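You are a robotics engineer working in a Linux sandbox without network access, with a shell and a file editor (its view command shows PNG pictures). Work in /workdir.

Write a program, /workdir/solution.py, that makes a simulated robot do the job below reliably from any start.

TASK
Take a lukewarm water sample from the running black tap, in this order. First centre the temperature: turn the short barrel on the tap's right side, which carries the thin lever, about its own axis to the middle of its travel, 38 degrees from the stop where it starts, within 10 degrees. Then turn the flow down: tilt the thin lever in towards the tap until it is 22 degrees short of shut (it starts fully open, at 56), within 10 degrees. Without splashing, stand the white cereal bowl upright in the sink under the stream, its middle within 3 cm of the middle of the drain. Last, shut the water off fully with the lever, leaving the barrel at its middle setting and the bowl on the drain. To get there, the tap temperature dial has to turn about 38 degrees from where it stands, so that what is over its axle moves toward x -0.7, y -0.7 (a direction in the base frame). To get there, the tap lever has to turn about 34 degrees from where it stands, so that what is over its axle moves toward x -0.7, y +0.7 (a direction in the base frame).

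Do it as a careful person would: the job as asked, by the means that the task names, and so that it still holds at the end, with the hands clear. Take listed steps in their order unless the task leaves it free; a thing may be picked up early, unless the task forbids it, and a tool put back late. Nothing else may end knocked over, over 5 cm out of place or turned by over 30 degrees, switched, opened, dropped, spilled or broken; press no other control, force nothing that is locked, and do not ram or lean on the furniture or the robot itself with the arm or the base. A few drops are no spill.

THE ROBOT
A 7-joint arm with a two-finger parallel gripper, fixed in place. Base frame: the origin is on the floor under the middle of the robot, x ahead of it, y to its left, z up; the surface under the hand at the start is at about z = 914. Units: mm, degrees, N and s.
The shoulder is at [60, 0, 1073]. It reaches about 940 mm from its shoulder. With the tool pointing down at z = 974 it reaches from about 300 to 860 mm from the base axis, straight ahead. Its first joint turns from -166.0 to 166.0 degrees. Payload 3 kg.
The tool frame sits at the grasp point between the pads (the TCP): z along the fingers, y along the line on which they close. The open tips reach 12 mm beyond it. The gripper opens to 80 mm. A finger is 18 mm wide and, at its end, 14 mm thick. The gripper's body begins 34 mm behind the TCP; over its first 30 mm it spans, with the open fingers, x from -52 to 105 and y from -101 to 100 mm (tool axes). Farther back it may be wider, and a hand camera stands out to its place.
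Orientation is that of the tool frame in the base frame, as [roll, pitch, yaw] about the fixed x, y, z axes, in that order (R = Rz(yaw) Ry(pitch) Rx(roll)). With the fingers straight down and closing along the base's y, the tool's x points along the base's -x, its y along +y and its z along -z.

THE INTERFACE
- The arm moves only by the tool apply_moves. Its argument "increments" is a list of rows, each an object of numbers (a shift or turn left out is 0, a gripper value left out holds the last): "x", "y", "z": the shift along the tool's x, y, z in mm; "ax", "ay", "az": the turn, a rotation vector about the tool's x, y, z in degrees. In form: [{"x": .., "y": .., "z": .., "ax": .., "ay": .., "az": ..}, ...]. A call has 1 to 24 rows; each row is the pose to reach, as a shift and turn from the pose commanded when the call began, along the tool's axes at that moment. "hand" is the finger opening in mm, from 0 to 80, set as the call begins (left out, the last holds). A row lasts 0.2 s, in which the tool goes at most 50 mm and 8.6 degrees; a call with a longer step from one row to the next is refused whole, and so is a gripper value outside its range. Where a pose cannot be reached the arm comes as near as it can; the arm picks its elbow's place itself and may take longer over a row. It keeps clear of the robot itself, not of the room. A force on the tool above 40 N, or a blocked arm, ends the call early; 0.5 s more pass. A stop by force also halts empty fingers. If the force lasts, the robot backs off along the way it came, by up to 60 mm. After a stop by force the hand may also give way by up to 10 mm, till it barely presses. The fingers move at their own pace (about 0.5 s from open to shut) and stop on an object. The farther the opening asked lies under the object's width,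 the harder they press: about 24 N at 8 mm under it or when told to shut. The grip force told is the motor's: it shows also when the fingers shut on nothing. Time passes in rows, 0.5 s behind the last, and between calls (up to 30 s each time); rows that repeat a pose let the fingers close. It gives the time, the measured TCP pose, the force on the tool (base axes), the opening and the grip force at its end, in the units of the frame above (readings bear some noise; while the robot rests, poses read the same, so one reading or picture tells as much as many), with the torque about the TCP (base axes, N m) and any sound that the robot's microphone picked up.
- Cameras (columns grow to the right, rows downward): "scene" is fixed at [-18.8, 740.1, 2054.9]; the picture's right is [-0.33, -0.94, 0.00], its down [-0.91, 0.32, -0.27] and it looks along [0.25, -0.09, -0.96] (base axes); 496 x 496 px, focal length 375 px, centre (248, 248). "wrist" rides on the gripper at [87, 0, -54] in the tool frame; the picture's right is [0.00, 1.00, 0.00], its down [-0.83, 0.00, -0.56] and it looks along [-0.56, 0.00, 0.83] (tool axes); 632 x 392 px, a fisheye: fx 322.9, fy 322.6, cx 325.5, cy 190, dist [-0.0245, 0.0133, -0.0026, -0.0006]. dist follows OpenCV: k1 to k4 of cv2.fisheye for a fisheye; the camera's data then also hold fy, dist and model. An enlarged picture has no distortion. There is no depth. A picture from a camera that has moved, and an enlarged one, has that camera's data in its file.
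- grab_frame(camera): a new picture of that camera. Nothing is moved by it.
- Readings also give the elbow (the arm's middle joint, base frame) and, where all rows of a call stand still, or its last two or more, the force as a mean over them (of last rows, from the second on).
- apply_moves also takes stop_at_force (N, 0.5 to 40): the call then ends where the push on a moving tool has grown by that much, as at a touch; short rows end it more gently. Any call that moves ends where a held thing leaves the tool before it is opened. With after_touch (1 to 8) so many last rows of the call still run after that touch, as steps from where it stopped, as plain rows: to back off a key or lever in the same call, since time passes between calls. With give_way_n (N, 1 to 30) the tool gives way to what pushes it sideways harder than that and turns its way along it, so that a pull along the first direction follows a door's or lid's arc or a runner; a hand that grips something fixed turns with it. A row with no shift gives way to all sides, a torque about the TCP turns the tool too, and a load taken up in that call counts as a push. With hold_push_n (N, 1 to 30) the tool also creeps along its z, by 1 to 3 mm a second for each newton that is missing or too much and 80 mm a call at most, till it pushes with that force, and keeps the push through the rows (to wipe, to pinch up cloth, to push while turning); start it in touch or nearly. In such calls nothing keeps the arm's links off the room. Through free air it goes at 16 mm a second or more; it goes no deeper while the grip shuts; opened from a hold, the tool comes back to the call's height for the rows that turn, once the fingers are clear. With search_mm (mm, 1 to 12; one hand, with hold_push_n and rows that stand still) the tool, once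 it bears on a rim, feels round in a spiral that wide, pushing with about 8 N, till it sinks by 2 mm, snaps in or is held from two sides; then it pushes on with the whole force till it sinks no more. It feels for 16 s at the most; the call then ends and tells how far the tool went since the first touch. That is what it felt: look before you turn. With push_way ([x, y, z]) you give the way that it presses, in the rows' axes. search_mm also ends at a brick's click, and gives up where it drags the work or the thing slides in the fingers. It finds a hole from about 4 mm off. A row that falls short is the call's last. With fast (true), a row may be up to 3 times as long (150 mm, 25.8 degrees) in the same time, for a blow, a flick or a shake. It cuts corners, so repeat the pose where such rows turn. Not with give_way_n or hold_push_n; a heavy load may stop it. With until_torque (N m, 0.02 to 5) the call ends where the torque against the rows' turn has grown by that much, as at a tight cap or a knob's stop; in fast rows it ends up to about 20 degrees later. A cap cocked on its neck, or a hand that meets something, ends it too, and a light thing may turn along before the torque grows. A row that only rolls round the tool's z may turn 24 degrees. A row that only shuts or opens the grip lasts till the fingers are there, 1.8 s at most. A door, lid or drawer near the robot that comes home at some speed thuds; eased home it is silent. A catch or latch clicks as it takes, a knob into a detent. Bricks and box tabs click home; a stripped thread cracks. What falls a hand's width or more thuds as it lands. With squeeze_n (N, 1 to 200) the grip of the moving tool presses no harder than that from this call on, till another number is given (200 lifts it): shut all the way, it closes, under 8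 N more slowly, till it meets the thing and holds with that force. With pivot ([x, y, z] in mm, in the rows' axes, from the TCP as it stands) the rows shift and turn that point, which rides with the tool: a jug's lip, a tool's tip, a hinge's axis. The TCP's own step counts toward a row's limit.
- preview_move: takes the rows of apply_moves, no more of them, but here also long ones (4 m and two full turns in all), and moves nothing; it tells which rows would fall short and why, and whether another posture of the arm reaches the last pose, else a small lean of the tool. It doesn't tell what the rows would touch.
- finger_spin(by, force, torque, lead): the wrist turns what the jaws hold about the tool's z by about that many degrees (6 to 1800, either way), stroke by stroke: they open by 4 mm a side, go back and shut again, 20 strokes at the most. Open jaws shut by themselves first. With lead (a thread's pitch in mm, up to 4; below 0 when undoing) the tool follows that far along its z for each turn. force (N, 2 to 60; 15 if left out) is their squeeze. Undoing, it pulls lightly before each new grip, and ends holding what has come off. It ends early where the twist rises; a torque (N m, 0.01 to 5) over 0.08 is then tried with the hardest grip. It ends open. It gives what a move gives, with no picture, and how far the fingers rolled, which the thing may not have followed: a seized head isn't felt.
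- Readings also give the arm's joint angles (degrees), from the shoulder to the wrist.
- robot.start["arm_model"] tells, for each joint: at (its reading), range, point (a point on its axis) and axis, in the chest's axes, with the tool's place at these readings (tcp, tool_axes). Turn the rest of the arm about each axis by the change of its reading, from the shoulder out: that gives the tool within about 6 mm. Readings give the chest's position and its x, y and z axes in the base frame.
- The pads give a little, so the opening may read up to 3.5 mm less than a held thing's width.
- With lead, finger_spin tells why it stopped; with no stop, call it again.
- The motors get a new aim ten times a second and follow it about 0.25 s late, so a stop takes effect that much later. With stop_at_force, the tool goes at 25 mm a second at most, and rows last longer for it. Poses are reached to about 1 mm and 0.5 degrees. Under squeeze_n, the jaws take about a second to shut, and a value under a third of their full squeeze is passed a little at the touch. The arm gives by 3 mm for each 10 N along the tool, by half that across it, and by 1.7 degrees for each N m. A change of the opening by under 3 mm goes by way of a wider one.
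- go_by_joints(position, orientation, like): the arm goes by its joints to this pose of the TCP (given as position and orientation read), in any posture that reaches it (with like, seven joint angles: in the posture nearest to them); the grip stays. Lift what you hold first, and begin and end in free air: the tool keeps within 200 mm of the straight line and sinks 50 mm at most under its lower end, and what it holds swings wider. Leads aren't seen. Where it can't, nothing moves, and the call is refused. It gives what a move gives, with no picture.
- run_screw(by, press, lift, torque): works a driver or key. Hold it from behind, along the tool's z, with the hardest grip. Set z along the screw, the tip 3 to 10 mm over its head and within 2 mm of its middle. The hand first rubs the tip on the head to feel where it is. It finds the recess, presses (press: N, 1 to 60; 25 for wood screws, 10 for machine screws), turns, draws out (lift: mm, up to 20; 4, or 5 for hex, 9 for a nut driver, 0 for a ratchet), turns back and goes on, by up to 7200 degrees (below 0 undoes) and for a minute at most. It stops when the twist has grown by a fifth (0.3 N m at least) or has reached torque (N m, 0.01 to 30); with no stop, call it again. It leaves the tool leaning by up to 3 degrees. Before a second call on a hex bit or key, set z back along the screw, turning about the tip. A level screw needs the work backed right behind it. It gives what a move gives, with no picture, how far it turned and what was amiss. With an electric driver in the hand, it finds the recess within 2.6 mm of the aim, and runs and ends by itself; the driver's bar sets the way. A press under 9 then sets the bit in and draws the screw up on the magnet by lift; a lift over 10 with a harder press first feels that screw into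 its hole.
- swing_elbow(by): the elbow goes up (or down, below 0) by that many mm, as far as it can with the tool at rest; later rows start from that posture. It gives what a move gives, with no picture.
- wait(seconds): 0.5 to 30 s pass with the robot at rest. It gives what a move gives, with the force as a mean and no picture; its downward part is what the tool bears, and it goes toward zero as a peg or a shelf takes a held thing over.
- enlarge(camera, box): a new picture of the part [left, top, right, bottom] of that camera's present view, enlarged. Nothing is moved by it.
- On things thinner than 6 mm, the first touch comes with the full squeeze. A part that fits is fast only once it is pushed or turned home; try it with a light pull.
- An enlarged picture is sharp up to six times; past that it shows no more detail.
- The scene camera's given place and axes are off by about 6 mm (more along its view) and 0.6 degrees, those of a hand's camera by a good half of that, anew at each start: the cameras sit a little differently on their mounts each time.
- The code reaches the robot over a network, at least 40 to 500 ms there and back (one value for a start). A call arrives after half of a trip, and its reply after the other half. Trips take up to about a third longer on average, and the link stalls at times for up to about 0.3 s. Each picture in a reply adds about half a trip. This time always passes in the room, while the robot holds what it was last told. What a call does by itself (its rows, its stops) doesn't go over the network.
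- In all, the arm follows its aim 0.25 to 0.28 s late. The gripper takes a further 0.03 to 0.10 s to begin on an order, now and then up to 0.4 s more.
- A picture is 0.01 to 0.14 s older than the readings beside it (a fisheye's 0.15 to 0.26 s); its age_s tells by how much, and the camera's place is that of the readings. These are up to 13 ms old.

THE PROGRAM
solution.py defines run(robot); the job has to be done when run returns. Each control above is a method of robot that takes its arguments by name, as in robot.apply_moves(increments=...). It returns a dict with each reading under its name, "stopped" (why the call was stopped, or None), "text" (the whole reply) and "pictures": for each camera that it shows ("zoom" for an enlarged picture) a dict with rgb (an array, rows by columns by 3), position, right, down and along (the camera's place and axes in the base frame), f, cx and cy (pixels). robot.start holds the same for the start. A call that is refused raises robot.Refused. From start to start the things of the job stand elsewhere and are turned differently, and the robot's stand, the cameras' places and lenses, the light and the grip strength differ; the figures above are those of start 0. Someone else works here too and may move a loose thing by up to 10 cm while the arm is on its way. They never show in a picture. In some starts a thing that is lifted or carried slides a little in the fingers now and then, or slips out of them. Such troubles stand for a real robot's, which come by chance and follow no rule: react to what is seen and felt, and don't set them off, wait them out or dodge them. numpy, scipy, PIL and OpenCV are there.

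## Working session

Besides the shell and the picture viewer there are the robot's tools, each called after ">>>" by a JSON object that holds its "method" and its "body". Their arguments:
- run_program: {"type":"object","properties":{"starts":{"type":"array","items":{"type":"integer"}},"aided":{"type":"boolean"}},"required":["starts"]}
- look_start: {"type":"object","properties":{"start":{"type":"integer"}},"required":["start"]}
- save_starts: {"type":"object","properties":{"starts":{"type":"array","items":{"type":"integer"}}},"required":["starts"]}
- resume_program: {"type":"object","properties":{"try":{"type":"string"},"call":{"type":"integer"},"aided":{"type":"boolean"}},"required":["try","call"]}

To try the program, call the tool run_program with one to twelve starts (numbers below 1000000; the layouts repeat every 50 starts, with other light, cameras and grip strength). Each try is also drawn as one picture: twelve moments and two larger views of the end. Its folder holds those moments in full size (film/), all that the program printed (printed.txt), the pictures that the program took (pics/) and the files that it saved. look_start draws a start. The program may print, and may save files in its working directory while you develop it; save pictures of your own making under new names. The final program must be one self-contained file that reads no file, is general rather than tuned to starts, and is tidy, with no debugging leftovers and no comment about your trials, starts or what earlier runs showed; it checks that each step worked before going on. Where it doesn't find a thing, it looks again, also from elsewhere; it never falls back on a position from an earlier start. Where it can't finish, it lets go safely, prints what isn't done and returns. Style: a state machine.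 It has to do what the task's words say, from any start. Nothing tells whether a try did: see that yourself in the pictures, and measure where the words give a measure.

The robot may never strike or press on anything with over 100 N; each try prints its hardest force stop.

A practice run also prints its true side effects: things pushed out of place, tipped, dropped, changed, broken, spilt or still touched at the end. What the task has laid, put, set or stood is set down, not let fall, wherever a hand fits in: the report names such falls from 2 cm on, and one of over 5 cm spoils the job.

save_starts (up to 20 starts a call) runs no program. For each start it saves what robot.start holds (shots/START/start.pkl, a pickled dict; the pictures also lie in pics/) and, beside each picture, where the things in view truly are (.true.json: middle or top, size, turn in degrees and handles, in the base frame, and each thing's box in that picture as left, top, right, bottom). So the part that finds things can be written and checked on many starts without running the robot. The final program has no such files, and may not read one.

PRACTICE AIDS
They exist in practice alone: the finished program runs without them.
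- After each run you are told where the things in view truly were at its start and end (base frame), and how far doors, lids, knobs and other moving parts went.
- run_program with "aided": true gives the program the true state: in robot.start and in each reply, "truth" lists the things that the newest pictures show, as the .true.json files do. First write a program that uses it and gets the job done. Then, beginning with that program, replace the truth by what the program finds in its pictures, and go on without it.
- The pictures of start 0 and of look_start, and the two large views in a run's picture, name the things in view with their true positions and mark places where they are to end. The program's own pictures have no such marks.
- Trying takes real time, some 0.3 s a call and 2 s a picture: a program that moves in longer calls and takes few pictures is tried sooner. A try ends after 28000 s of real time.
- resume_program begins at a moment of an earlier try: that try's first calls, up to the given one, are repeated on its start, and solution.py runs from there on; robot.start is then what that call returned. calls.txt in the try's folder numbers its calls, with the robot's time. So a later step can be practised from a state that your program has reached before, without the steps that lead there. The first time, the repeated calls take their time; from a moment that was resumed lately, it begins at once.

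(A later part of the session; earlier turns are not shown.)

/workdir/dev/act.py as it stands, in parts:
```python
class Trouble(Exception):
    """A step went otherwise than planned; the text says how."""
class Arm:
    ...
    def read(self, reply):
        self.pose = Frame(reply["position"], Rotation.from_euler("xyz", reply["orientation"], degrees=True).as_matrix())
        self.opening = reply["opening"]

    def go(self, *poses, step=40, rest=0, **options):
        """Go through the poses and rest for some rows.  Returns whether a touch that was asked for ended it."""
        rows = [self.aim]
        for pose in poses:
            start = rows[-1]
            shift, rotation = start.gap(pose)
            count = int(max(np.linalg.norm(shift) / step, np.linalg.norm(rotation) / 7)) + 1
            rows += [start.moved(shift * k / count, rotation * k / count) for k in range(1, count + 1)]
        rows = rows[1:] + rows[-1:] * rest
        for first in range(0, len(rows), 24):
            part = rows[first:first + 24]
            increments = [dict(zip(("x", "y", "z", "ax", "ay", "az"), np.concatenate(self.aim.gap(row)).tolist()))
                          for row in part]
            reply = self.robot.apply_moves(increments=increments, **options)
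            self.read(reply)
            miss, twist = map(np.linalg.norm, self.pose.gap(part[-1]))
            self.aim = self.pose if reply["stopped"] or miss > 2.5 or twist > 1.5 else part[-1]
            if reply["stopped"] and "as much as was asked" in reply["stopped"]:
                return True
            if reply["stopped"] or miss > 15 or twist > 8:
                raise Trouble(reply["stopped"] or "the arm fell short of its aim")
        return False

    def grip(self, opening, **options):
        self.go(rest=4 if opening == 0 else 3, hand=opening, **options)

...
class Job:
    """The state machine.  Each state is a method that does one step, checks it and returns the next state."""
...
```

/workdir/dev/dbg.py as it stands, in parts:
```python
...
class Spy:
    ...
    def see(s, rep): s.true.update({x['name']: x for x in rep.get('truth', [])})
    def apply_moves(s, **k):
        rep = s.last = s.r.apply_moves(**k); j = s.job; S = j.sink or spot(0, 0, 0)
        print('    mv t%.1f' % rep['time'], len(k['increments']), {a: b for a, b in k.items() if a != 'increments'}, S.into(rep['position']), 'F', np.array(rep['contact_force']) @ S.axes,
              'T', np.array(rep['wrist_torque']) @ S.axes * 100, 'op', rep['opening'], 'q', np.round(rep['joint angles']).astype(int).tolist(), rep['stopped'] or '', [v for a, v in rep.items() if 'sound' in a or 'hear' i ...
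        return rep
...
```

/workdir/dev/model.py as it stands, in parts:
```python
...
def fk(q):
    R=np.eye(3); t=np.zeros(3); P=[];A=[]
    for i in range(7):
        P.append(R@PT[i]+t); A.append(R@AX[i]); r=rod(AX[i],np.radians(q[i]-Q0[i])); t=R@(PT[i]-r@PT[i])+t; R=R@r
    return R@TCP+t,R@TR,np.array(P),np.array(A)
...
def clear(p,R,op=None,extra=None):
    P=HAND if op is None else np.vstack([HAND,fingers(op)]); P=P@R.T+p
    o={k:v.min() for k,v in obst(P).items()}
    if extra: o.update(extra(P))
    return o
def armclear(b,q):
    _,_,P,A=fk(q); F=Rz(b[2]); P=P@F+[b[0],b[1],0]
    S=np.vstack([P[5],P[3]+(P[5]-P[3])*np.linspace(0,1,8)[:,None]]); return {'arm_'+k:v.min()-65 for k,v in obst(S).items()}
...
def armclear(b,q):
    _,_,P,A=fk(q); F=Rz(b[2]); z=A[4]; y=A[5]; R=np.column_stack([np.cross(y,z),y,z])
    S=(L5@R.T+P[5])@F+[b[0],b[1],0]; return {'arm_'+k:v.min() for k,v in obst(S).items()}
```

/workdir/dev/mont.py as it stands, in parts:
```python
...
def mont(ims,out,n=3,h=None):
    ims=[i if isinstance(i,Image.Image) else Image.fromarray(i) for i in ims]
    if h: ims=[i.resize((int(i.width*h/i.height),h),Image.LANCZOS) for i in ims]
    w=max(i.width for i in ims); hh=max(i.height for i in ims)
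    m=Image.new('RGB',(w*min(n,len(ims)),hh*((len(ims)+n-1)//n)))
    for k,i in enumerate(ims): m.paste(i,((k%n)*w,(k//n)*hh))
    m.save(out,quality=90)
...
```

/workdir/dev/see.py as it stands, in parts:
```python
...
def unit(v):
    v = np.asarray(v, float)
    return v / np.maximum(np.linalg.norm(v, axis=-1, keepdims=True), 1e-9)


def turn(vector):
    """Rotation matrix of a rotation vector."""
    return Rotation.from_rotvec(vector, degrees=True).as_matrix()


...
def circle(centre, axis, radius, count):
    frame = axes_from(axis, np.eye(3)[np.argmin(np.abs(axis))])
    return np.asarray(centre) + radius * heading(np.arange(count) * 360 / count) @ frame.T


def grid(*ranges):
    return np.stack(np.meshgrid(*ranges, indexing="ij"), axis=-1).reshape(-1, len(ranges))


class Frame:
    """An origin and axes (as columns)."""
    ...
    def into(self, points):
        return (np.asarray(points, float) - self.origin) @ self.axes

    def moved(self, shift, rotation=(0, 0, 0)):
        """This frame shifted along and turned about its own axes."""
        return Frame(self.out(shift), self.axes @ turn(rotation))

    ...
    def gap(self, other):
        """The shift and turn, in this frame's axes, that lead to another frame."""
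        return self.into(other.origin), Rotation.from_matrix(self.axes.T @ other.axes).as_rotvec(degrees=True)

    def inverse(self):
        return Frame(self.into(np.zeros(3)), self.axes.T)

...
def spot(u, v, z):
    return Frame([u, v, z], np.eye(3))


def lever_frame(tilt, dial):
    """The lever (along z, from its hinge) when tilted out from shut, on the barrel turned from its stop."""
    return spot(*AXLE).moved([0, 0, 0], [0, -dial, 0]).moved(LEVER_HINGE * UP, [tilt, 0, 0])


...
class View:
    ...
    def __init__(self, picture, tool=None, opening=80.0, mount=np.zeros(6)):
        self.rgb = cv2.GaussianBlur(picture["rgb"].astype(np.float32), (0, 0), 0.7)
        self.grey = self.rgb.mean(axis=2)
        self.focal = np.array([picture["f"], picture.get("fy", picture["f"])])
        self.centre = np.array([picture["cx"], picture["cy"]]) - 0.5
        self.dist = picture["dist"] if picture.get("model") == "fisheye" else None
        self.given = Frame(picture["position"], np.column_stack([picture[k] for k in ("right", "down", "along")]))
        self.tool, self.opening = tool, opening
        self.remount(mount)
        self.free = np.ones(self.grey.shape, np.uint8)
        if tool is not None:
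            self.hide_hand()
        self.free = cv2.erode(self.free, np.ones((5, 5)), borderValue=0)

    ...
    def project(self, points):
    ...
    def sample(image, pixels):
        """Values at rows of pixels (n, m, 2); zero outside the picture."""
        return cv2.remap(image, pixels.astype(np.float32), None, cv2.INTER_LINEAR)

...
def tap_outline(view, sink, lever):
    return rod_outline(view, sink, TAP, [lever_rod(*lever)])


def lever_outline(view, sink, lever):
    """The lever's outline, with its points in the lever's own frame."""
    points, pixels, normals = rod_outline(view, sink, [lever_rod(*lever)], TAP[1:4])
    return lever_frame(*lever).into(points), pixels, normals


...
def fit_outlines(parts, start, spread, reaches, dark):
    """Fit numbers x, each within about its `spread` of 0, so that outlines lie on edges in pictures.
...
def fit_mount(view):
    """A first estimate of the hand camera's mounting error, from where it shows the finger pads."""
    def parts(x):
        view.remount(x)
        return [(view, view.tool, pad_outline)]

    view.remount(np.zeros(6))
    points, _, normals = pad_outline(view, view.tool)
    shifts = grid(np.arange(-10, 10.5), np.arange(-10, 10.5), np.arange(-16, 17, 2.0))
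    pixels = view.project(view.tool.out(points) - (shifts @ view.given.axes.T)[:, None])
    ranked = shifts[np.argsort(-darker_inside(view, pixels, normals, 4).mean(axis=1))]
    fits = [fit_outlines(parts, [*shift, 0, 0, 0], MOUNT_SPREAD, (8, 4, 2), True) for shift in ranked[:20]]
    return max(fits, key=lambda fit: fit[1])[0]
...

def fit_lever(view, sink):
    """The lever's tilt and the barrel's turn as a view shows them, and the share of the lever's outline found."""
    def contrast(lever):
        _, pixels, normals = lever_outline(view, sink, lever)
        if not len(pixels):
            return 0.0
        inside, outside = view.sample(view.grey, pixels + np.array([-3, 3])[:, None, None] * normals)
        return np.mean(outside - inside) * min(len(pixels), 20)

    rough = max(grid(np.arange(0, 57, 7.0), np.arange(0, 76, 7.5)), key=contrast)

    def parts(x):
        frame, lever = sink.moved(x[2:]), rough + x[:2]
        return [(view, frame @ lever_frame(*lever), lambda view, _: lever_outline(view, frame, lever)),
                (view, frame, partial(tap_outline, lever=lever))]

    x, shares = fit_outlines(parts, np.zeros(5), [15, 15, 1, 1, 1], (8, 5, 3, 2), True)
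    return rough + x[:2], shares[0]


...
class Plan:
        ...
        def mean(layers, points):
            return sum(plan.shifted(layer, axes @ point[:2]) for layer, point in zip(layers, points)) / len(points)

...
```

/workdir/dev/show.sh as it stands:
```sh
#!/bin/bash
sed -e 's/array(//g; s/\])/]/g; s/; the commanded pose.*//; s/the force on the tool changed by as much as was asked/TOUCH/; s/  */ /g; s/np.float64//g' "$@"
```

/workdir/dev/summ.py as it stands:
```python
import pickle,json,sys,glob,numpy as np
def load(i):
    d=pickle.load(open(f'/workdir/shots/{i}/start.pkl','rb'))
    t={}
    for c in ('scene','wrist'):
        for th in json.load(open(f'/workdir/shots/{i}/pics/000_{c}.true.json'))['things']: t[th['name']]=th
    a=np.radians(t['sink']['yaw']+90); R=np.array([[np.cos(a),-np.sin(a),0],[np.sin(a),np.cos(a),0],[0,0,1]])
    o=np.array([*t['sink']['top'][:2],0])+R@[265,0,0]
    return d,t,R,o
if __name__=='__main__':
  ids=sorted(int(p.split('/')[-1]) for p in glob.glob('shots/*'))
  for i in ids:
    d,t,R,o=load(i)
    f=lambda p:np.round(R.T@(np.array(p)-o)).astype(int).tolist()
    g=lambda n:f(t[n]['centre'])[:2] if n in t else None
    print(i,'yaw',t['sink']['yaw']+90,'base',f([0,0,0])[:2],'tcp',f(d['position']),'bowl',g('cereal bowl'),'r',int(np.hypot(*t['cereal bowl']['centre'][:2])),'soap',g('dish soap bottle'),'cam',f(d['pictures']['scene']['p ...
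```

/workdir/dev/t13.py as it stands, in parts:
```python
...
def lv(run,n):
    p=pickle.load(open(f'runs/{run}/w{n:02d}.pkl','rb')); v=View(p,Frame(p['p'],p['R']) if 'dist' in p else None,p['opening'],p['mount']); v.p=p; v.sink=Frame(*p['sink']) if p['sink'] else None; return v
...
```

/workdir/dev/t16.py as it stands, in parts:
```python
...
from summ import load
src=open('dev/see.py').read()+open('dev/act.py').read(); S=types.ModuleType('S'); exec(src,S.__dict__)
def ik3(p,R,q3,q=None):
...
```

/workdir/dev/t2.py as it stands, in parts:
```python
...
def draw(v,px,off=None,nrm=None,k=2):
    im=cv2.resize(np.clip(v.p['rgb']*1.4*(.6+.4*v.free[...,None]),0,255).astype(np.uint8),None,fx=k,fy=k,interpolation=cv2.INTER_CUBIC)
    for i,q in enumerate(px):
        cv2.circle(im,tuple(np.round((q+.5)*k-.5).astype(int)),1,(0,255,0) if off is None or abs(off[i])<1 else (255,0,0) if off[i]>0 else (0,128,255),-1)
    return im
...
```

```bash
cd /workdir; for r in runs/017_* runs/018_start{0,1,2,7,11,14,18}; do echo "== $r"; dev/show.sh $r/printed.txt | grep -E "find_sink \(|snap_to|fit_tap|find_drain \(" | tr '\n' ' ' | sed 's/  */ /g'; echo; dev/show.sh $r/printed.txt | grep -B1 fit_lever | grep -v '^--' | sed -E 's/.*TRUE (\[[^]]*\]).*/T\1/; s/ fit_lever //' | tr '\n' ' '; echo;  dev/show.sh $r/printed.txt | grep "force': 14" | cut -c1-200; done
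```

```text
== runs/017_start3
 find_sink (1.13, [ 3., 4., 0., -3.]) snap_to_tap ([-9.4, -1. , 0. , 1. ], 0.77, 0.78) fit_tap ([ 6.9, 8. , -0.3, -0.6], [ 1.8, -3.1, 3. , -0.5, -0.1, -0.3], 0.85, '') fit_tap ([ 2.1, 0.7, -1.2, -0.6], [ 2.7, -2.7, 2.8, -0.2, -0.5, -0.1], 0.87, '') fit_tap ([ 2.3, 0.9, -0.8, -0.4], [ 2.4, -2.6, 2.4, -0.2, -0.5, -0.1], 0.86, '') find_drain ([-165.8, -6.8], 0.038) 
T[56.0, 0.0] ([56.2, 5.5], [0.98] T[56.0, 37.5] ([57.1, 35.6], [1.0] T[56.0, 37.5] ([57.1, 35.6], [1.0] T[19.0, 37.6] ([20.7, 45. ], [0.97] T[0.4, 38.1] ([ 1.4, 37.9], [1.0] 
 mv t123.3 12 {'stop_at_force': 14} [ -35.3 -66.2 1018.9] F [ 2. -0.3 1.1] T [ -2.9 -15. -1. ] op 11.1 q [53, 44, -26, 82, 37, 18, -86] stopped in row 12: TOUCH
== runs/017_start5
 find_sink (1.3, [13., 6., 0., 0.]) snap_to_tap ([-14.1, -8.1, 0. , 2. ], 0.9, 1.0) fit_tap ([ 3.3, 2.1, -0.4, -0.5], [-3.1, 1. , 1.7, -0.7, -0. , 0. ], 0.94, '') fit_tap ([-0. , 2.1, -0. , -0.2], [-2.7, 0.6, 0.6, -0.7, 0.1, 0. ], 0.93, '') fit_tap ([ 0.2, 1. , 0.2, -0.4], [-1.6, 0. , -0.2, -0.7, -0.1, 0.1], 0.95, '') find_drain ([-164. , -4.8], 0.05) 
T[56.0, 0.0] ([56.2, 2.1], [1.0] T[56.0, 35.8] ([57.1, 33.7], [1.0] T[56.0, 35.8] ([56.9, 34.3], [1.0] T[23.6, 35.8] ([24.4, 34.9], [1.0] T[0.3, 36.9] ([ 1.1, 36.7], [1.0] 
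 mv t123.0 12 {'stop_at_force': 14} [ -34.9 -63.8 1022. ] F [-3.5 0.8 -1.7] T [-5.1 16. -4. ] op 11.3 q [50, 52, -12, 63, -2, 25, -48] stopped in row 12: TOUCH
== runs/018_start0
 find_sink (1.3, [-11.9, -2.8, 0. , 0. ]) snap_to_tap ([0.2, 5.5, 0. , 0. ], 0.86, 0.88) fit_tap ([ 6. , 8.8, 0.3, -0.4], [ 0.7, -1.6, 5.1, -0.1, -0. , 0. ], 0.86, '') fit_tap ([ 1.9, 1.7, 0.3, -0.6], [ 2.7, -1.7, 3. , 0.1, -0.5, 0.2], 0.86, '') fit_tap ([ 1.9, 2.5, 0.1, -0.3], [ 1.1, -1.1, 4.4, 0.2, -0.2, 0.2], 0.86, '') find_drain ([-162.8, -5. ], 0.038) 
T[56.0, 0.0] ([55.9, -6.2], [1.0] T[56.0, 36.3] ([57.5, 34. ], [1.0] T[56.0, 36.3] ([57.4, 34.2], [1.0] T[21.7, 37.4] ([22.9, 37. ], [1.0] T[1.1, 37.1] ([ 2.2, 36.9], [1.0] 
 mv t117.1 12 {'stop_at_force': 14} [ -35.7 -62.8 1020.7] F [-0.1 1. -3.2] T [0.7 5. 2. ] op 11.0 q [75, 53, -1, 61, 3, 24, -68] stopped in row 12: TOUCH
== runs/018_start1
 find_sink (1.48, [-6.9, 3.5, 0. , -3. ]) snap_to_tap ([-0.4, 1.4, 0. , -0. ], 0.9, 1.0) fit_tap ([ 5.2, 4.2, 0.1, -0.5], [ 1.1, 0.4, -0.2, -0.2, -0.1, -0.2], 0.91, '') fit_tap ([ 2.1, 0.2, -0.9, -0.4], [ 1.4, 0.8, -0.4, 0. , -0.3, -0.1], 0.9, '') fit_tap ([ 2.2, 0.6, -0.6, -0.3], [ 1. , 0.8, -0.7, -0. , -0.2, -0.2], 0.9, '') find_drain ([-164.5, -4.8], 0.05) 
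T[56.0, 0.0] ([56. , 1.4], [0.96] T[56.0, 36.6] ([56.7, 35. ], [1.0] T[56.0, 36.6] ([56.7, 35. ], [1.0] T[21.2, 37.4] ([21.8, 36.8], [0.97] T[0.1, 37.7] ([ 0.7, 37.3], [1.0] 
 mv t123.5 12 {'stop_at_force': 14} [ -35.1 -67.4 1019.2] F [ 1.6 0.6 -2.6] T [-5.7 1.4 -1. ] op 11.1 q [0, 41, -19, 85, 32, 16, -90] stopped in row 12: TOUCH
== runs/018_start2
 find_sink (1.5, [ -1., -10., 0., -3.]) snap_to_tap ([-5.9, -7.6, 0. , -0. ], 0.84, 0.84) fit_tap ([ 9. , 1.3, 0. , -1.3], [-3.1, -4.1, 1.7, -0.4, -0.2, -0.1], 0.89, '') fit_tap ([ 0.5, -0.1, -1.5, -0.4], [-3.8, -3.6, 1.5, -0.1, 0.2, -0.2], 0.88, '') fit_tap ([ 0.8, -0.4, -1.3, -0.4], [-3.7, -3.8, 1.4, -0. , 0.1, -0.1], 0.78, '') find_drain ([-163.2, -4. ], 0.033) 
T[56.0, 0.0] ([55.8, 4.9], [0.98] T[56.0, 38.9] ([56.4, 38.1], [1.0] T[56.0, 38.9] ([56.3, 38.2], [1.0] T[22.3, 38.0] ([22.9, 37.8], [1.0] T[0.5, 37.7] ([ 1.2, 37.7], [1.0] 
 mv t113.3 12 {'stop_at_force': 14} [ -34.4 -66.7 1020.5] F [ 0.7 -0.8 -1.4] T [ 0. -3. 4.] op 11.1 q [51, 43, -9, 79, -14, 19, -38] stopped in row 11: TOUCH
== runs/018_start7
 find_sink (1.36, [-15., -2., 0., 0.]) snap_to_tap ([ 2.7, 0. , 0. , -1. ], 0.91, 1.0) fit_tap ([10.4, 4.9, 0.4, -1.3], [-3.3, -4.7, -1.8, -0.3, -0. , 0.2], 0.87, '') fit_tap ([ 2. , 4.3, -0. , -0.1], [-4.1, -4.3, -1.9, -0.1, 0.3, 0.1], 0.89, '') fit_tap ([ 1.8, 1.8, 0.5, -0.5], [-3.7, -4.5, -2.2, -0.1, 0.3, 0.3], 0.87, '') find_drain ([-163. , -4.2], 0.032) 
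T[56.0, 0.0] ([56.5, 2.8], [1.0] T[56.0, 36.9] ([57., 36.], [1.0] T[56.0, 36.9] ([57.2, 35.7], [1.0] T[19.6, 37.5] ([20.6, 37.3], [1.0] T[0.1, 36.9] ([ 1.5, 37.1], [1.0] 
 mv t119.9 12 {'stop_at_force': 14} [ -36. -64.5 1021.2] F [-1.2 0.9 -2. ] T [-6.1 12.9 -5. ] op 11.1 q [43, 46, -20, 75, 34, 21, -90] stopped in row 12: TOUCH
== runs/018_start11
 find_sink (1.2, [-11., 6., 0., 0.]) snap_to_tap ([-6.3, -7. , 0. , 0. ], 0.82, 0.94) fit_tap ([ 9.6, 2.2, -0.2, -1.3], [-0.5, -2.6, 3.7, -0.5, -0.1, -0.3], 0.85, '') fit_tap ([ 2.3, -0.3, -1.4, -0.5], [-0.8, -2. , 3.2, -0.2, 0.1, -0.3], 0.84, '') fit_tap ([ 2.3, 0.1, -1. , -0.4], [-1. , -2. , 3.1, -0.2, 0.1, -0.4], 0.84, '') find_drain ([-163.5, -4.8], 0.033) 
T[56.0, 0.0] ([55.9, -1.4], [0.98] T[56.0, 36.3] ([56.9, 34.6], [1.0] T[56.0, 36.3] ([56.8, 34.8], [1.0] T[20.1, 37.9] ([20.8, 37.5], [1.0] T[0.4, 37.1] ([ 2.5, 38.5], [0.95] 
 mv t126.8 12 {'stop_at_force': 14} [ -34.6 -65.8 1019.7] F [ 2.1 1.8 -1.2] T [-2. 3. 4.] op 11.2 q [56, 54, -23, 62, 13, 26, -57] stopped in row 11: TOUCH
== runs/018_start14
 find_sink (1.31, [-2.7, 4.9, 0. , -0. ]) snap_to_tap ([ 1.2, -3. , 0. , -1. ], 0.93, 1.0) fit_tap ([ 9. , 2.1, 0.4, -1.2], [ 0.5, -2.2, -4.5, -0.3, 0. , -0. ], 0.9, '') fit_tap ([-0.5, 0.8, -1.6, -0.1], [-0.4, -1.7, -5. , 0.2, 0.4, -0.2], 0.9, '') fit_tap ([-0.3, -0.2, -0.8, -0.2], [-0.1, -2.1, -5.3, 0.1, 0.3, -0.1], 0.87, '') find_drain ([-163.5, -4.5], 0.032) 
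T[56.0, 0.0] ([56.1, 1.5], [1.0] T[56.0, 38.0] ([56.4, 37.6], [1.0] T[56.0, 38.0] ([56.4, 37.5], [1.0] T[22.5, 38.5] ([23. , 38.3], [1.0] T[0.1, 38.1] ([ 0.7, 37.8], [1.0] 
 mv t128.8 12 {'stop_at_force': 14} [ -35.1 -67.1 1021.4] F [ 1.2 -0.9 -0.5] T [-2.8 -7.1 4. ] op 11.1 q [7, 42, -19, 83, 15, 16, -67] stopped in row 11: TOUCH
== runs/018_start18
 find_sink (1.09, [ 7., -2., 0., 0.]) snap_to_tap ([-4.4, -4.9, 0. , 0. ], 0.76, 0.88) fit_tap ([ 8.6, 4.1, -0.3, -1.2], [ 2.2, -0.7, -0.9, -0.5, 0. , -0.1], 0.83, '') fit_tap ([ 2.8, 0.4, -1.5, -0.7], [ 2.1, -0.2, -1.2, -0.2, 0.1, -0.1], 0.83, '') fit_tap ([ 2.8, 1. , -1.2, -0.6], [ 1.8, -0.1, -1.4, -0.2, 0.1, -0.2], 0.84, '') find_drain ([-162.5, -7.2], 0.033) 
T[56.0, 0.0] ([55.8, -4.6], [0.98] T[56.0, 38.2] ([57.3, 36. ], [1.0] T[56.0, 38.2] ([57.4, 36. ], [1.0] T[18.2, 38.0] ([21. , 45.1], [0.97] T[22.6, 38.0] ([23.6, 37.7], [1.0] T[0.5, 37.2] ([ 4.8, 42.3], [0.95] T[0.1, 38.0] ([ 1.2, 37.8], [1.0] 
 mv t148.4 12 {'stop_at_force': 14} [ -36.1 -66.5 1021.1] F [-0.4 0.5 -2. ] T [ 5.9 13.1 2. ] op 11.1 q [34, 44, 13, 76, -41, 24, -24] stopped in row 11: TOUCH
 mv t168.8 12 {'stop_at_force': 14} [ -36.4 -67.5 1020.2] F [-0.2 0.6 0.8] T [ 6.1 -7.9 7. ] op 11.1 q [40, 43, 4, 78, -35, 21, -23] stopped in row 7: TOUCH
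```

```bash
cd /workdir; cat dev/t13.py; cat dev/t2.py | head -40; cat dev/t14.py
```

```text
from t2 import *
def lv(run,n):
    p=pickle.load(open(f'runs/{run}/w{n:02d}.pkl','rb')); v=View(p,Frame(p['p'],p['R']) if 'dist' in p else None,p['opening'],p['mount']); v.p=p; v.sink=Frame(*p['sink']) if p['sink'] else None; return v
if __name__=='__main__':
  out=[]
  for run in ('017_start3','017_start5'):
    for n in (6,7,9,19):
        v=lv(run,n); l,sh=fit_lever(v,v.sink); P,px,nr=lever_outline(v,v.sink,l); c=v.project(v.sink.out([-20,-70,995])).astype(int)
        tr=[v.p['true'][k]['now'] for k in ('tap lever','tap temperature dial')]
        im=draw(v,np.vstack([px,tap_outline(v,v.sink,l)[1]]),k=4); im=np.clip(im*1.3,0,255).astype(np.uint8); out.append(im[4*(c[1]-60):4*(c[1]+60),4*(c[0]-60):4*(c[0]+60)]); print(l,tr)
  mont(out,'dev/a.jpg',4)
import sys,pickle,time,glob; sys.path.insert(0,'dev')
from see import *; from mont import mont
np.set_printoptions(precision=2,suppress=True,linewidth=200)
def ld(run,t,mount=np.zeros(6)):
    p=pickle.load(open(f'runs/{run}/w{t}.pkl','rb')); v=View(p,Frame(p['p'],p['R']) if 'dist' in p else None,p['opening'],mount); v.p=p; return v
def true(v): return Frame(v.p['o'],v.p['F'])
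def err(fr,T): return np.r_[T.into(fr.origin),Rotation.from_matrix(T.axes.T@fr.axes).as_rotvec(degrees=True)[2]]
def draw(v,px,off=None,nrm=None,k=2):
    im=cv2.resize(np.clip(v.p['rgb']*1.4*(.6+.4*v.free[...,None]),0,255).astype(np.uint8),None,fx=k,fy=k,interpolation=cv2.INTER_CUBIC)
    for i,q in enumerate(px):
        cv2.circle(im,tuple(np.round((q+.5)*k-.5).astype(int)),1,(0,255,0) if off is None or abs(off[i])<1 else (255,0,0) if off[i]>0 else (0,128,255),-1)
    return im
if __name__=='__main__':
  out=[]
  for run in ('012_start6','012_start4'):
    V={t:ld(run,t) for t in ('A','B','C','D','0a')}; T=true(V['A'])
    t0=time.time(); s,sc=snap_to_tap(V['A'],T.moved([15,-20,0],[0,0,2]),(56,0)); print(run,'snap',err(s,T),sc,time.time()-t0)
    for names in (['A'],['A','D'],['A','D','0a'],['A','C','D','0a'],['A','B','C','D','0a']):
        t0=time.time(); fr,m,sh=fit_tap([V[n] for n in names],s,(56,0),np.zeros(6),(10,6,4,2,2)); print(names,err(fr,T),m,np.array(sh),round(time.time()-t0,2))
    for n in ('A','D','0a'):
        P,px,nr=rod_outline(V[n],fr,TAP+[lever_rod(56,0)]); off,c=V[n].edges(px,nr,3,True); out.append(draw(V[n],px,off))
  mont(out,'dev/a.jpg',2,620)
from t13 import *
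import see
for run in sys.argv[1:]:
  for f in sorted(glob.glob(f'runs/{run}/w??.pkl')):
    r=f.split('/')[1]; n=int(f[-6:-4]); v=lv(r,n); p=v.p
    if p['held'] is None: continue
    tool=v.sink.inverse()@v.tool; held=Frame(*p['held']); t0=time.time()
    gs=[tool@held]+[tool.moved([0,0,0],w*a)@held for a in (10,22) for w in heading(np.arange(0,360,60))]
    sh=[]; fo=see.fit_outlines
    def fo2(*a): q=fo(*a); sh.append(round(float(q[1][0]),2)); return q
    see.fit_outlines=fo2; b=fit_bowl(v,v.sink,gs,[10]*5); see.fit_outlines=fo
    print(r,n,b and b.out(34*UP)-v.sink.into(p['true']['cereal bowl']['centre']),b and round(b.tilt(),1),p['true']['cereal bowl']['tilt'],sh,round(time.time()-t0,1))
```

```bash
cd /workdir; cat > dev/t18.py <<'EOF'
from t13 import *
out=[]
for run,n in (('017_start3',9),('018_start18',9),('018_start18',20),('018_start10',7),('018_start10',8),('018_start1',9),('018_start10',4),('018_start1',4)):
    v=lv(run,n); l,sh=fit_lever(v,v.sink); P,px,nr=lever_outline(v,v.sink,l); c=v.project(v.sink.out([-20,-70,995])).astype(int)
    tr=[v.p['true'][k]['now'] for k in ('tap lever','tap temperature dial')]
    im=draw(v,np.vstack([px,tap_outline(v,v.sink,l)[1]]),k=3); im=np.clip(im*1.3,0,255).astype(np.uint8)
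    for q in lever_outline(v,v.sink,tr)[1]: cv2.circle(im,tuple(np.round((q+.5)*3-.5).astype(int)),1,(255,0,0),-1)
    out.append(im[3*(c[1]-65):3*(c[1]+65),3*(c[0]-65):3*(c[0]+65)]); print(run,n,l,sh,tr)
mont(out,'dev/a.jpg',4)
EOF
python3 dev/t18.py
```

```text
017_start3 9 [19.81 37.39] 1.0 [19.0, 37.6]
018_start18 9 [21.04 45.09] 0.9696969696969697 [18.2, 38.0]
018_start18 20 [ 4.81 42.31] 0.9459459459459459 [0.5, 37.2]
018_start10 7 [55.34 -4.92] 0.9777777777777777 [56.0, 0.0]
018_start10 8 [55.87  4.09] 0.9777777777777777 [56.0, 0.0]
018_start1 9 [21.77 36.85] 0.9736842105263158 [21.2, 37.4]
018_start10 4 [ 1.44 23.44] 0.12 [56.0, 0.0]
018_start1 4 [37.32 43.9 ] 0.32 [56.0, 0.0]
```

View /workdir/dev/a.jpg

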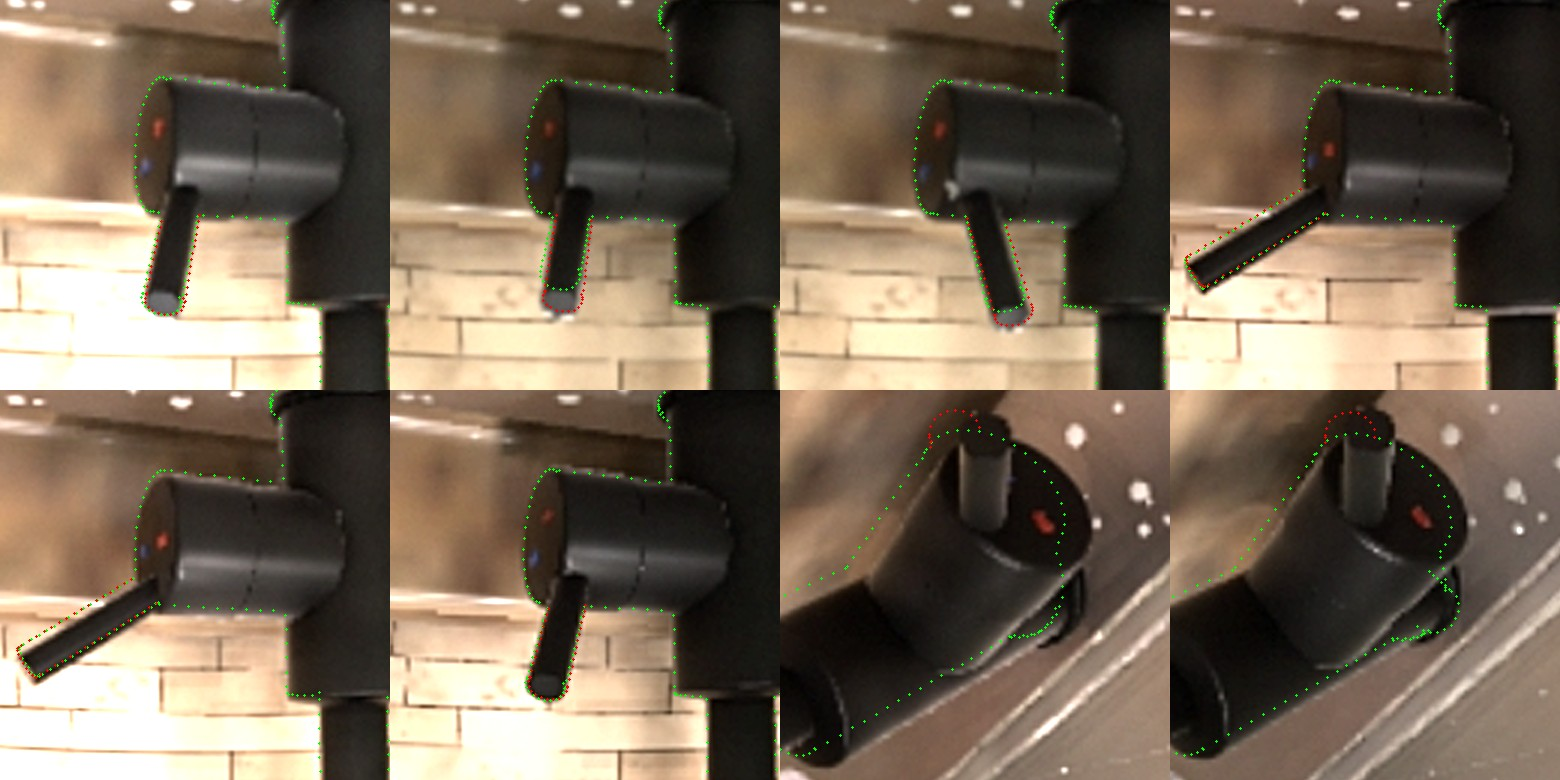

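```bash
cd /workdir; cp dev/act.py dev/act_v1.py; cp dev/see.py dev/see_v1.py; python3 - <<'EOF'
import re
s=open('dev/see.py').read()
s=s.replace("""    rough = max(grid(np.arange(0, 57, 7.0), np.arange(0, 76, 7.5)), key=contrast)

    def parts(x):
        frame, lever = sink.moved(x[2:]), rough + x[:2]
        return [(view, frame @ lever_frame(*lever), lambda view, _: lever_outline(view, frame, lever)),
                (view, frame, partial(tap_outline, lever=lever))]

    x, shares = fit_outlines(parts, np.zeros(5), [15, 15, 1, 1, 1], (8, 5, 3, 2), True)
    return rough + x[:2], shares[0]
""","""    def parts(x):
        frame, lever = sink.moved(x[2:]), rough + x[:2]
        return [(view, frame @ lever_frame(*lever), lambda view, _: lever_outline(view, frame, lever)),
                (view, frame, partial(tap_outline, lever=lever))]

    rough = max(grid(np.arange(0, 57, 7.0), np.arange(0, 76, 7.5)), key=contrast)
    fits = [fit_outlines(parts, [0, dial, 0, 0, 0], [15, 15, 1, 1, 1], (8, 5, 3, 2), True) for dial in (0, -8, 8)]
    x, shares = max(fits, key=lambda fit: contrast(rough + fit[0][:2], fit[0][2:]))
    return rough + x[:2], shares[0]
""").replace("""    def contrast(lever):
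        _, pixels, normals = lever_outline(view, sink, lever)
""","""    def contrast(lever, shift=np.zeros(3)):
        _, pixels, normals = lever_outline(view, sink.moved(shift), lever)
""")
open('dev/see.py','w').write(s)
EOF
cat > dev/t19.py <<'EOF'
from t13 import *
E=[]
for f in sorted(glob.glob('runs/0[1-9][0-9]_*/w??.pkl')):
    r=f.split('/')[1]; 
    if r<'017' or not f[-6:-4].isdigit(): continue
    n=int(f[-6:-4]); p=pickle.load(open(f,'rb'))
    if p['step'] not in ('centre_dial','lower_flow','shut_off') or 'tap lever' not in p['true']: continue
    v=lv(r,n); t0=time.time(); l,sh=fit_lever(v,v.sink); tr=np.array([p['true'][k]['now'] for k in ('tap lever','tap temperature dial')])
    E.append([*tr,*(l-tr),sh,time.time()-t0])
    if abs(l-tr).max()>2.5: print(r,n,tr,l-tr,round(sh,2))
E=np.array(E)
for name,m in dict(start=E[:,1]<10,mid=(E[:,1]>10)&(E[:,0]>50),low=(E[:,0]<30)&(E[:,0]>10),shut=E[:,0]<10).items(): print(name,m.sum(),E[m,2:].mean(0),E[m,2:].std(0))
EOF
python3 dev/t19.py
```

```text
017_start3 6 [56.  0.] [0.2  5.64] 0.98
018_start0 6 [56.  0.] [-0.05 -6.17] 1.0
018_start10 7 [56.  0.] [-0.65 -4.76] 0.98
018_start10 8 [56.  0.] [-0.13  4.09] 0.98
018_start10 9 [56.  0.] [-0.27 -3.76] 1.0
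018_start18 6 [56.  0.] [-0.17 -4.59] 0.98
018_start18 20 [ 0.5 37.2] [4.31 5.11] 0.95
018_start2 6 [56.  0.] [-0.17  4.86] 0.98
018_start7 6 [56.  0.] [0.46 2.84] 1.0
start 15 [-0.07  0.09  0.98  0.52] [0.26 3.56 0.01 0.04]
mid 18 [ 0.93 -1.47  1.    0.53] [0.36 0.58 0.   0.03]
low 10 [ 0.84 -0.37  1.    0.52] [0.24 0.21 0.01 0.04]
shut 10 [1.36 0.51 0.99 0.5 ] [1.08 1.61 0.02 0.07]
```

```bash
cd /workdir; sed -i 's|return np.mean(outside - inside) \* min(len(pixels), 20)|return np.mean(outside - inside) * min(len(pixels), 20)|' dev/see.py; python3 - <<'EOF'
s=open('dev/see.py').read()
s=s.replace("""    def contrast(lever, shift=np.zeros(3)):
        _, pixels, normals = lever_outline(view, sink.moved(shift), lever)
        if not len(pixels):
            return 0.0
        inside, outside = view.sample(view.grey, pixels + np.array([-3, 3])[:, None, None] * normals)
        return np.mean(outside - inside) * min(len(pixels), 20)
""","""    def contrast(lever, shift=np.zeros(3), weight=1.0):
        _, pixels, normals = lever_outline(view, sink.moved(shift), lever)
        if not len(pixels):
            return 0.0
        inside, outside = view.sample(view.grey, pixels + np.array([-3, 3])[:, None, None] * normals)
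        return np.mean(outside - weight * inside) * min(len(pixels), 20)
""").replace("""    x, shares = max(fits, key=lambda fit: contrast(rough + fit[0][:2], fit[0][2:]))
""","""    # Light on the lever's end face makes a second edge there; the true one has the brighter outside.
    x, shares = max(fits, key=lambda fit: contrast(rough + fit[0][:2], fit[0][2:], 0.3))
""")
open('dev/see.py','w').write(s)
EOF
python3 dev/t19.py
```

```text
017_start3 6 [56.  0.] [0.2  5.64] 0.98
018_start0 6 [56.  0.] [-0.05 -6.17] 1.0
018_start10 7 [56.  0.] [-0.65 -4.76] 0.98
018_start10 8 [56.  0.] [-0.13  3.7 ] 0.98
018_start10 9 [56.  0.] [-0.27 -3.76] 1.0
018_start18 6 [56.  0.] [-0.17 -4.59] 0.98
018_start2 6 [56.  0.] [-0.17  4.86] 0.98
018_start7 6 [56.  0.] [0.46 2.84] 1.0
start 15 [-0.07 -0.01  0.99  0.54] [0.26 3.51 0.01 0.03]
mid 18 [ 0.93 -1.48  1.    0.52] [0.36 0.58 0.   0.01]
low 10 [ 0.84 -0.37  1.    0.53] [0.24 0.21 0.01 0.01]
shut 10 [ 0.91 -0.17  1.    0.54] [0.25 0.14 0.   0.02]
```

```bash
cd /workdir; python3 - <<'EOF'
s=open('dev/act.py').read()
s=s.replace("""        self.opening = reply["opening"]

""","""        self.opening, self.joints = reply["opening"], np.array(reply["joint angles"])

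""")
s=s.replace("""    def grip(self, opening, **options):""","""    def tool_at(self, joints):
        \"\"\"The tool's pose in the chest's axes at these joint angles.\"\"\"
        model, frame = self.robot.start["arm_model"], spot(0, 0, 0)
        for point, axis, angle in zip(model["point"], model["axis"], joints - model["at"]):
            rotation = turn(unit(axis) * angle)
            frame = frame @ Frame(point - rotation @ point, rotation)
        return frame @ Frame(model["tcp"], np.transpose(model["tool_axes"]))

    def roll_forearm(self, roll):
        \"\"\"Swing the elbow round the resting tool, in small stages, until the fifth joint is near this angle.\"\"\"
        tool = self.tool_at(self.joints)
        orientation = Rotation.from_matrix(self.aim.axes).as_euler("xyz", degrees=True)
        for angle in np.linspace(self.joints[4], roll, int(abs(roll - self.joints[4]) / 24 + 1.5))[1:]:
            like = least_squares(lambda q: np.r_[np.concatenate(tool.gap(self.tool_at(q))), q[4] - angle], self.joints).x
            self.check(self.robot.go_by_joints(position=self.aim.origin.tolist(), orientation=orientation.tolist(),
                                               like=like.tolist()), self.aim)

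    def grip(self, opening, **options):""")
s=s.replace("""            reply = self.robot.apply_moves(increments=increments, **options)
            self.read(reply)
            miss, twist = map(np.linalg.norm, self.pose.gap(part[-1]))
            self.aim = self.pose if reply["stopped"] or miss > 2.5 or twist > 1.5 else part[-1]
            if reply["stopped"] and "as much as was asked" in reply["stopped"]:
                return True
            if reply["stopped"] or miss > 15 or twist > 8:
                raise Trouble(reply["stopped"] or "the arm fell short of its aim")
        return False
""","""            if self.check(self.robot.apply_moves(increments=increments, **options), part[-1]):
                return True
        return False

    def check(self, reply, aim):
        \"\"\"Take in the reply to a move.  Returns whether a touch that was asked for ended it.\"\"\"
        self.read(reply)
        miss, twist = map(np.linalg.norm, self.pose.gap(aim))
        self.aim = self.pose if reply["stopped"] or miss > 2.5 or twist > 1.5 else aim
        touched = "as much as was asked" in (reply["stopped"] or "")
        if not touched and (reply["stopped"] or miss > 15 or twist > 8):
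            raise Trouble(reply["stopped"] or "the arm fell short of its aim")
        return touched
""")
open('dev/act.py','w').write(s)
EOF
cat > dev/sim.py <<'EOF'
"""Runs the real state machine on a kinematic stand-in with perfect perception; reports clearances."""
import sys; sys.path.insert(0,'dev'); sys.path.insert(0,'.')
import model as M, numpy as np, types, cv2, builtins
from summ import load
from scipy.spatial.transform import Rotation
np.set_printoptions(precision=0,suppress=True,linewidth=200)
def module():
    S=types.ModuleType('S'); exec(open('dev/see.py').read()+open('dev/act.py').read(),S.__dict__); return S
def step(q,p,R,n=3):
    q=q.copy()
    for it in range(n):
        pc,Rc,P,A=M.fk(q); e=np.r_[(p-pc)/300,cv2.Rodrigues(R@Rc.T)[0].ravel()]
        J=np.vstack([np.cross(A,pc-P).T/300,A.T]); q=np.clip(q+np.degrees(J.T@np.linalg.solve(J@J.T+1e-5*np.eye(6),e)),M.RG[:,0],M.RG[:,1])
    return q
class Fake:
    class Refused(Exception): pass
    def __init__(s,S,i,bowl=None):
        s.S=S; d,t,F,o=load(i); s.start=d; s.sink=S.Frame(o,F); s.b=[*s.sink.into([0,0,0])[:2],t['sink']['yaw']+90]
        s.q=np.array(d['joint angles']); s.op=80; s.log=[]; s.state=''; s.t=0; s.lever=np.array([56.,0]); s.swings=[]
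        s.bowl=bowl or S.spot(*s.sink.into(t['cereal bowl']['centre'])[:2],914); s.held=None
    def pose(s): return s.S.Frame(*M.fk(s.q)[:2])
    def note(s):
        f=s.sink.inverse()@s.pose(); c={**M.clear(f.origin,f.axes,s.op),**M.armclear(s.b,s.q)}
        s.log.append((s.state,s.q.copy(),c,f.origin))
    def reply(s,stop=None):
        f=s.pose()
        if s.held: s.bowl=s.sink.inverse()@f@s.held
        return {'position':f.origin,'orientation':Rotation.from_matrix(f.axes).as_euler('xyz',degrees=True),'opening':s.op,'joint angles':s.q,'stopped':stop,'contact_force':[0,0,0]}
    def apply_moves(s,increments,hand=None,stop_at_force=None,**k):
        f0=s.pose(); tool=s.sink.inverse()@f0; s.t+=.7
        if hand is not None:
            s.op=max(hand,11)
            s.held=tool.inverse()@s.bowl if hand==0 and 'bowl' in s.state else None
        for r in increments:
            g=f0.moved([r[a] for a in 'xyz'],[r['a'+a] for a in 'xyz']); f=s.pose(); sh,ro=f.gap(g); s.t+=.2
            for k in (.5,1): m=f.moved(sh*k,ro*k); s.q=step(s.q,m.origin,m.axes,2)
            s.note()
            if stop_at_force and s.held and (s.sink.inverse()@s.pose()@s.held).origin[2]<687: return s.reply('as much as was asked')
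            if stop_at_force and s.state=='shut_off' and s.op<12 and s.sink.into(s.pose().origin)[1]>-65: return s.reply('as much as was asked')
        return s.reply()
    def go_by_joints(s,position,orientation,like):
        q0=s.q.copy(); like=np.array(like); dev=0; s.t+=1.5
        for k in (.25,.5,.75,1): s.q=q0+(like-q0)*k; s.note(); dev=max(dev,np.linalg.norm(s.pose().origin-position))
        s.swings.append((s.state,int(q0[4]),int(like[4]),int(abs(like-q0).max()),int(dev)))
        return s.reply()
def run(i,S=None,bowl=None,hook=None):
    S=S or module(); r=Fake(S,i,bowl); out=[]
    def pr(*a):
        if a[0]=='Step:': r.state=a[1]
        else: out.append(' '.join(map(str,a)))
        if hook: hook(r,a)
    S.print=pr; S.Job.look=lambda *a:None
    S.find_sink=lambda v:(1,r.sink); S.fit_mount=lambda v:np.zeros(6); S.snap_to_tap=lambda *a:(r.sink,1); S.fit_tap=lambda *a:(r.sink,np.zeros(6),1)
    S.fit_lever=lambda *a:(r.lever,1); S.find_drain=lambda *a:(S.DRAIN,1); S.fit_bowl=lambda *a:r.bowl
    S.Job.search=lambda j,v,us,vs,foot: r.bowl if abs(r.bowl.origin[2]-foot)<40 else None
    j=S.Job(r); wl=j.work_lever
    def work(tilt,dial,**k): x=wl(tilt,dial,**k); r.lever=np.array([22 if 5<tilt<40 else max(tilt,0),dial]); return x
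    j.work_lever=work; j.run(); r.out=out; return r
def report(i,r,lim=25):
    bad={}
    for st,q,c,p in r.log:
        for k,v in c.items():
            if v<(lim if k.startswith('arm') else 5) and v<bad.get((st,k),99): bad[st,k]=int(v)
    Q=np.array([x[1] for x in r.log])
    print(i,[int(x) for x in r.b],'t',int(r.t),'min',Q.min(0),'max',Q.max(0),[o for o in r.out if 'Trouble' in o or 'Not' in o],{a[:9]+':'+b:v for (a,b),v in bad.items()}, 'swings',len(r.swings),max([x[3] for x in r.swings]+[0]),max([x[4] for x in r.swings]+[0]))
if __name__=='__main__':
    for i in [int(a) for a in sys.argv[1:]] or (27,7,0,6,10,33,1,3,31,4,5,11,14,8,19,2,18):
        r=run(i); report(i,r)
        if len(sys.argv)>1:
            print(r.swings); last=None
            for k,(st,q,c,p) in enumerate(r.log):
                if k%12==0: m=min((x for x in c if x.startswith('arm')),key=c.get); print('  ',st,p,q,m,int(c[m]))
EOF
time python3 dev/sim.py; nproc
```

```text
27 [-854, -449, -45] t 101 min [  -8.  -52. -162.   69.  -47.   16. -137.] max [130.  68.  -4. 157.  54.  76.  20.] [] {'centre_di:arm_neck': -11, 'centre_di:arm_stream': 1, 'lower_flo:arm_neck': -7, 'lower_flo:arm_stream': 1, 'find_drai:arm_counter': 15, 'set_bowl:arm_counter': -7, 'set_bowl:stream': 0, 'check_bow:arm_counter': 10} swings 0 0 0
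7 [-855, -450, 0] t 103 min [  21.  -50. -129.   72.  -68.   14. -120.] max [145.  62.   4. 156.  48.  81.  19.] [] {'centre_di:arm_neck': 12, 'centre_di:arm_stream': 18, 'lower_flo:arm_neck': 14, 'lower_flo:arm_stream': 21, 'find_drai:arm_counter': 20, 'set_bowl:arm_counter': 0, 'set_bowl:stream': 0, 'check_bow:arm_counter': 13, 'shut_off:arm_neck': 4, 'shut_off:arm_stream': 13} swings 0 0 0
0 [-854, -449, 45] t 103 min [ 24. -45. -66.  56. -53.  16. -97.] max [118.  67.  18. 156.  16.  79.  19.] [] {'set_bowl:arm_counter': 1, 'set_bowl:stream': 0, 'check_bow:arm_counter': 17} swings 0 0 0
6 [-854, -350, 45] t 138 min [  49.  -68. -102.   72.  -93.   15. -131.] max [164.  63.   1. 150.  40.  73.  43.] ['Trouble: the arm fell short of its aim', 'Trouble: the arm fell short of its aim', 'Trouble: the arm fell short of its aim', 'Trouble: the arm fell short of its aim', 'Trouble: the arm fell short of its aim', 'Trouble: the arm fell short of its aim', 'Not done: shut the water off'] {'centre_di:arm_neck': -5, 'centre_di:arm_stream': 7, 'lower_flo:arm_neck': 0, 'lower_flo:arm_stream': 6, 'find_drai:arm_counter': 20, 'set_bowl:arm_counter': 1, 'set_bowl:stream': -1, 'check_bow:arm_counter': 15} swings 0 0 0
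10 [-854, -250, 45] t 103 min [  52.  -44. -136.   78.  -20.   18. -154.] max [164.  73.   1. 153.  75.  75.  46.] [] {'centre_di:arm_neck': -11, 'centre_di:arm_stream': 10, 'lower_flo:arm_neck': -11, 'lower_flo:arm_stream': 10, 'find_drai:arm_counter': 17, 'carry_bow:arm_counter': 22, 'set_bowl:arm_counter': -1, 'set_bowl:stream': -1, 'shut_off:arm_neck': -12, 'shut_off:arm_stream': 7} swings 0 0 0
33 [-805, -599, -45] t 103 min [  -8.  -55. -120.   63.  -80.   16. -103.] max [104.  73.   1. 155.  42.  75.  35.] [] {'find_drai:arm_counter': 17, 'set_bowl:arm_counter': -12, 'set_bowl:stream': 1, 'check_bow:arm_counter': 7, 'shut_off:arm_neck': 24} swings 0 0 0
1 [-804, -499, -45] t 100 min [ -29.  -46. -134.   83.  -43.   11. -114.] max [108.  57.   2. 157.  45.  96.  37.] [] {'centre_di:arm_neck': 24, 'lower_flo:arm_neck': 24, 'find_drai:arm_counter': 24, 'set_bowl:arm_counter': 3, 'set_bowl:stream': 0, 'check_bow:arm_counter': 15, 'shut_off:arm_neck': 5, 'shut_off:arm_stream': 14} swings 0 0 0
3 [-805, -500, 0] t 150 min [  27.  -68. -124.   81.  -84.   11. -108.] max [164.  64.   0. 155.  21.  79.  40.] ['Trouble: the arm fell short of its aim', 'Trouble: the arm fell short of its aim', 'Trouble: the arm fell short of its aim', 'Trouble: the arm fell short of its aim', 'Trouble: the arm fell short of its aim', 'Trouble: the arm fell short of its aim', 'Not done: shut the water off'] {'find_drai:arm_counter': 21, 'set_bowl:arm_counter': -6, 'set_bowl:stream': 1, 'check_bow:arm_counter': 6} swings 0 0 0
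31 [-755, -650, -90] t 101 min [ -54.  -45. -124.   53.  -58.   17.  -94.] max [ 68.  76.  -3. 157.  28.  82.  33.] [] {'find_drai:arm_counter': 21, 'set_bowl:arm_counter': -9, 'set_bowl:stream': 2, 'check_bow:arm_counter': 10} swings 0 0 0
4 [-755, -649, -45] t 99 min [-14. -39. -53.  62. -38.  15. -79.] max [ 51.  69.   7. 159.   2.  88.  43.] [] {'set_bowl:arm_counter': 3, 'set_bowl:stream': 1, 'check_bow:arm_counter': 14} swings 0 0 0
5 [-755, -650, 0] t 102 min [ 39. -41. -64.  44. -42.  17. -77.] max [111.  78.   2. 158.   5.  99.  63.] [] {'set_bowl:arm_counter': -3, 'set_bowl:stream': 1, 'check_bow:arm_counter': 13} swings 0 0 0
11 [-755, -650, 0] t 100 min [  47.  -49. -119.   45.  -58.   17.  -87.] max [161.  81.  -0. 157.  28.  91.  69.] [] {'find_drai:arm_counter': 21, 'set_bowl:arm_counter': -11, 'set_bowl:stream': 2, 'check_bow:arm_counter': 10} swings 0 0 0
14 [-755, -600, -45] t 101 min [  -9.  -44. -133.   78.  -38.   11.  -94.] max [122.  63.   0. 158.  29. 100.  68.] [] {'find_drai:arm_counter': 21, 'set_bowl:arm_counter': 0, 'set_bowl:stream': 2, 'check_bow:arm_counter': 11} swings 0 0 0
8 [-755, -600, 0] t 121 min [  39.  -52. -133.   70.  -73.   12.  -85.] max [164.  67.   2. 156.  31.  81.  43.] ['Trouble: the arm fell short of its aim'] {'find_drai:arm_counter': 23, 'set_bowl:arm_counter': -2, 'set_bowl:stream': 2, 'check_bow:arm_counter': 11} swings 0 0 0
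19 [-755, -550, 0] t 99 min [  55.  -51. -141.   83.  -38.   13. -116.] max [164.  66.  -0. 161.  46.  75.  72.] [] {'centre_di:arm_neck': 12, 'centre_di:arm_stream': 20, 'lower_flo:arm_neck': 17, 'lower_flo:arm_stream': 23, 'find_drai:arm_counter': 15, 'set_bowl:arm_counter': -7, 'set_bowl:stream': 1, 'check_bow:arm_counter': 6} swings 0 0 0
2 [-705, -650, 0] t 101 min [ 38. -40. -47.  61. -40.  13. -66.] max [ 98.  69.   9. 160.   2.  85.  53.] [] {'set_bowl:arm_counter': 9, 'set_bowl:stream': 2, 'check_bow:arm_counter': 18} swings 0 0 0
18 [-705, -650, 0] t 103 min [  4. -47.  -8.  60. -51.  20. -54.] max [ 54.  69.  32. 161.  16.  84.  60.] [] {'set_bowl:stream': 2} swings 0 0 0
2
real	0m53.638s
user	0m53.586s
sys	0m0.106s
```

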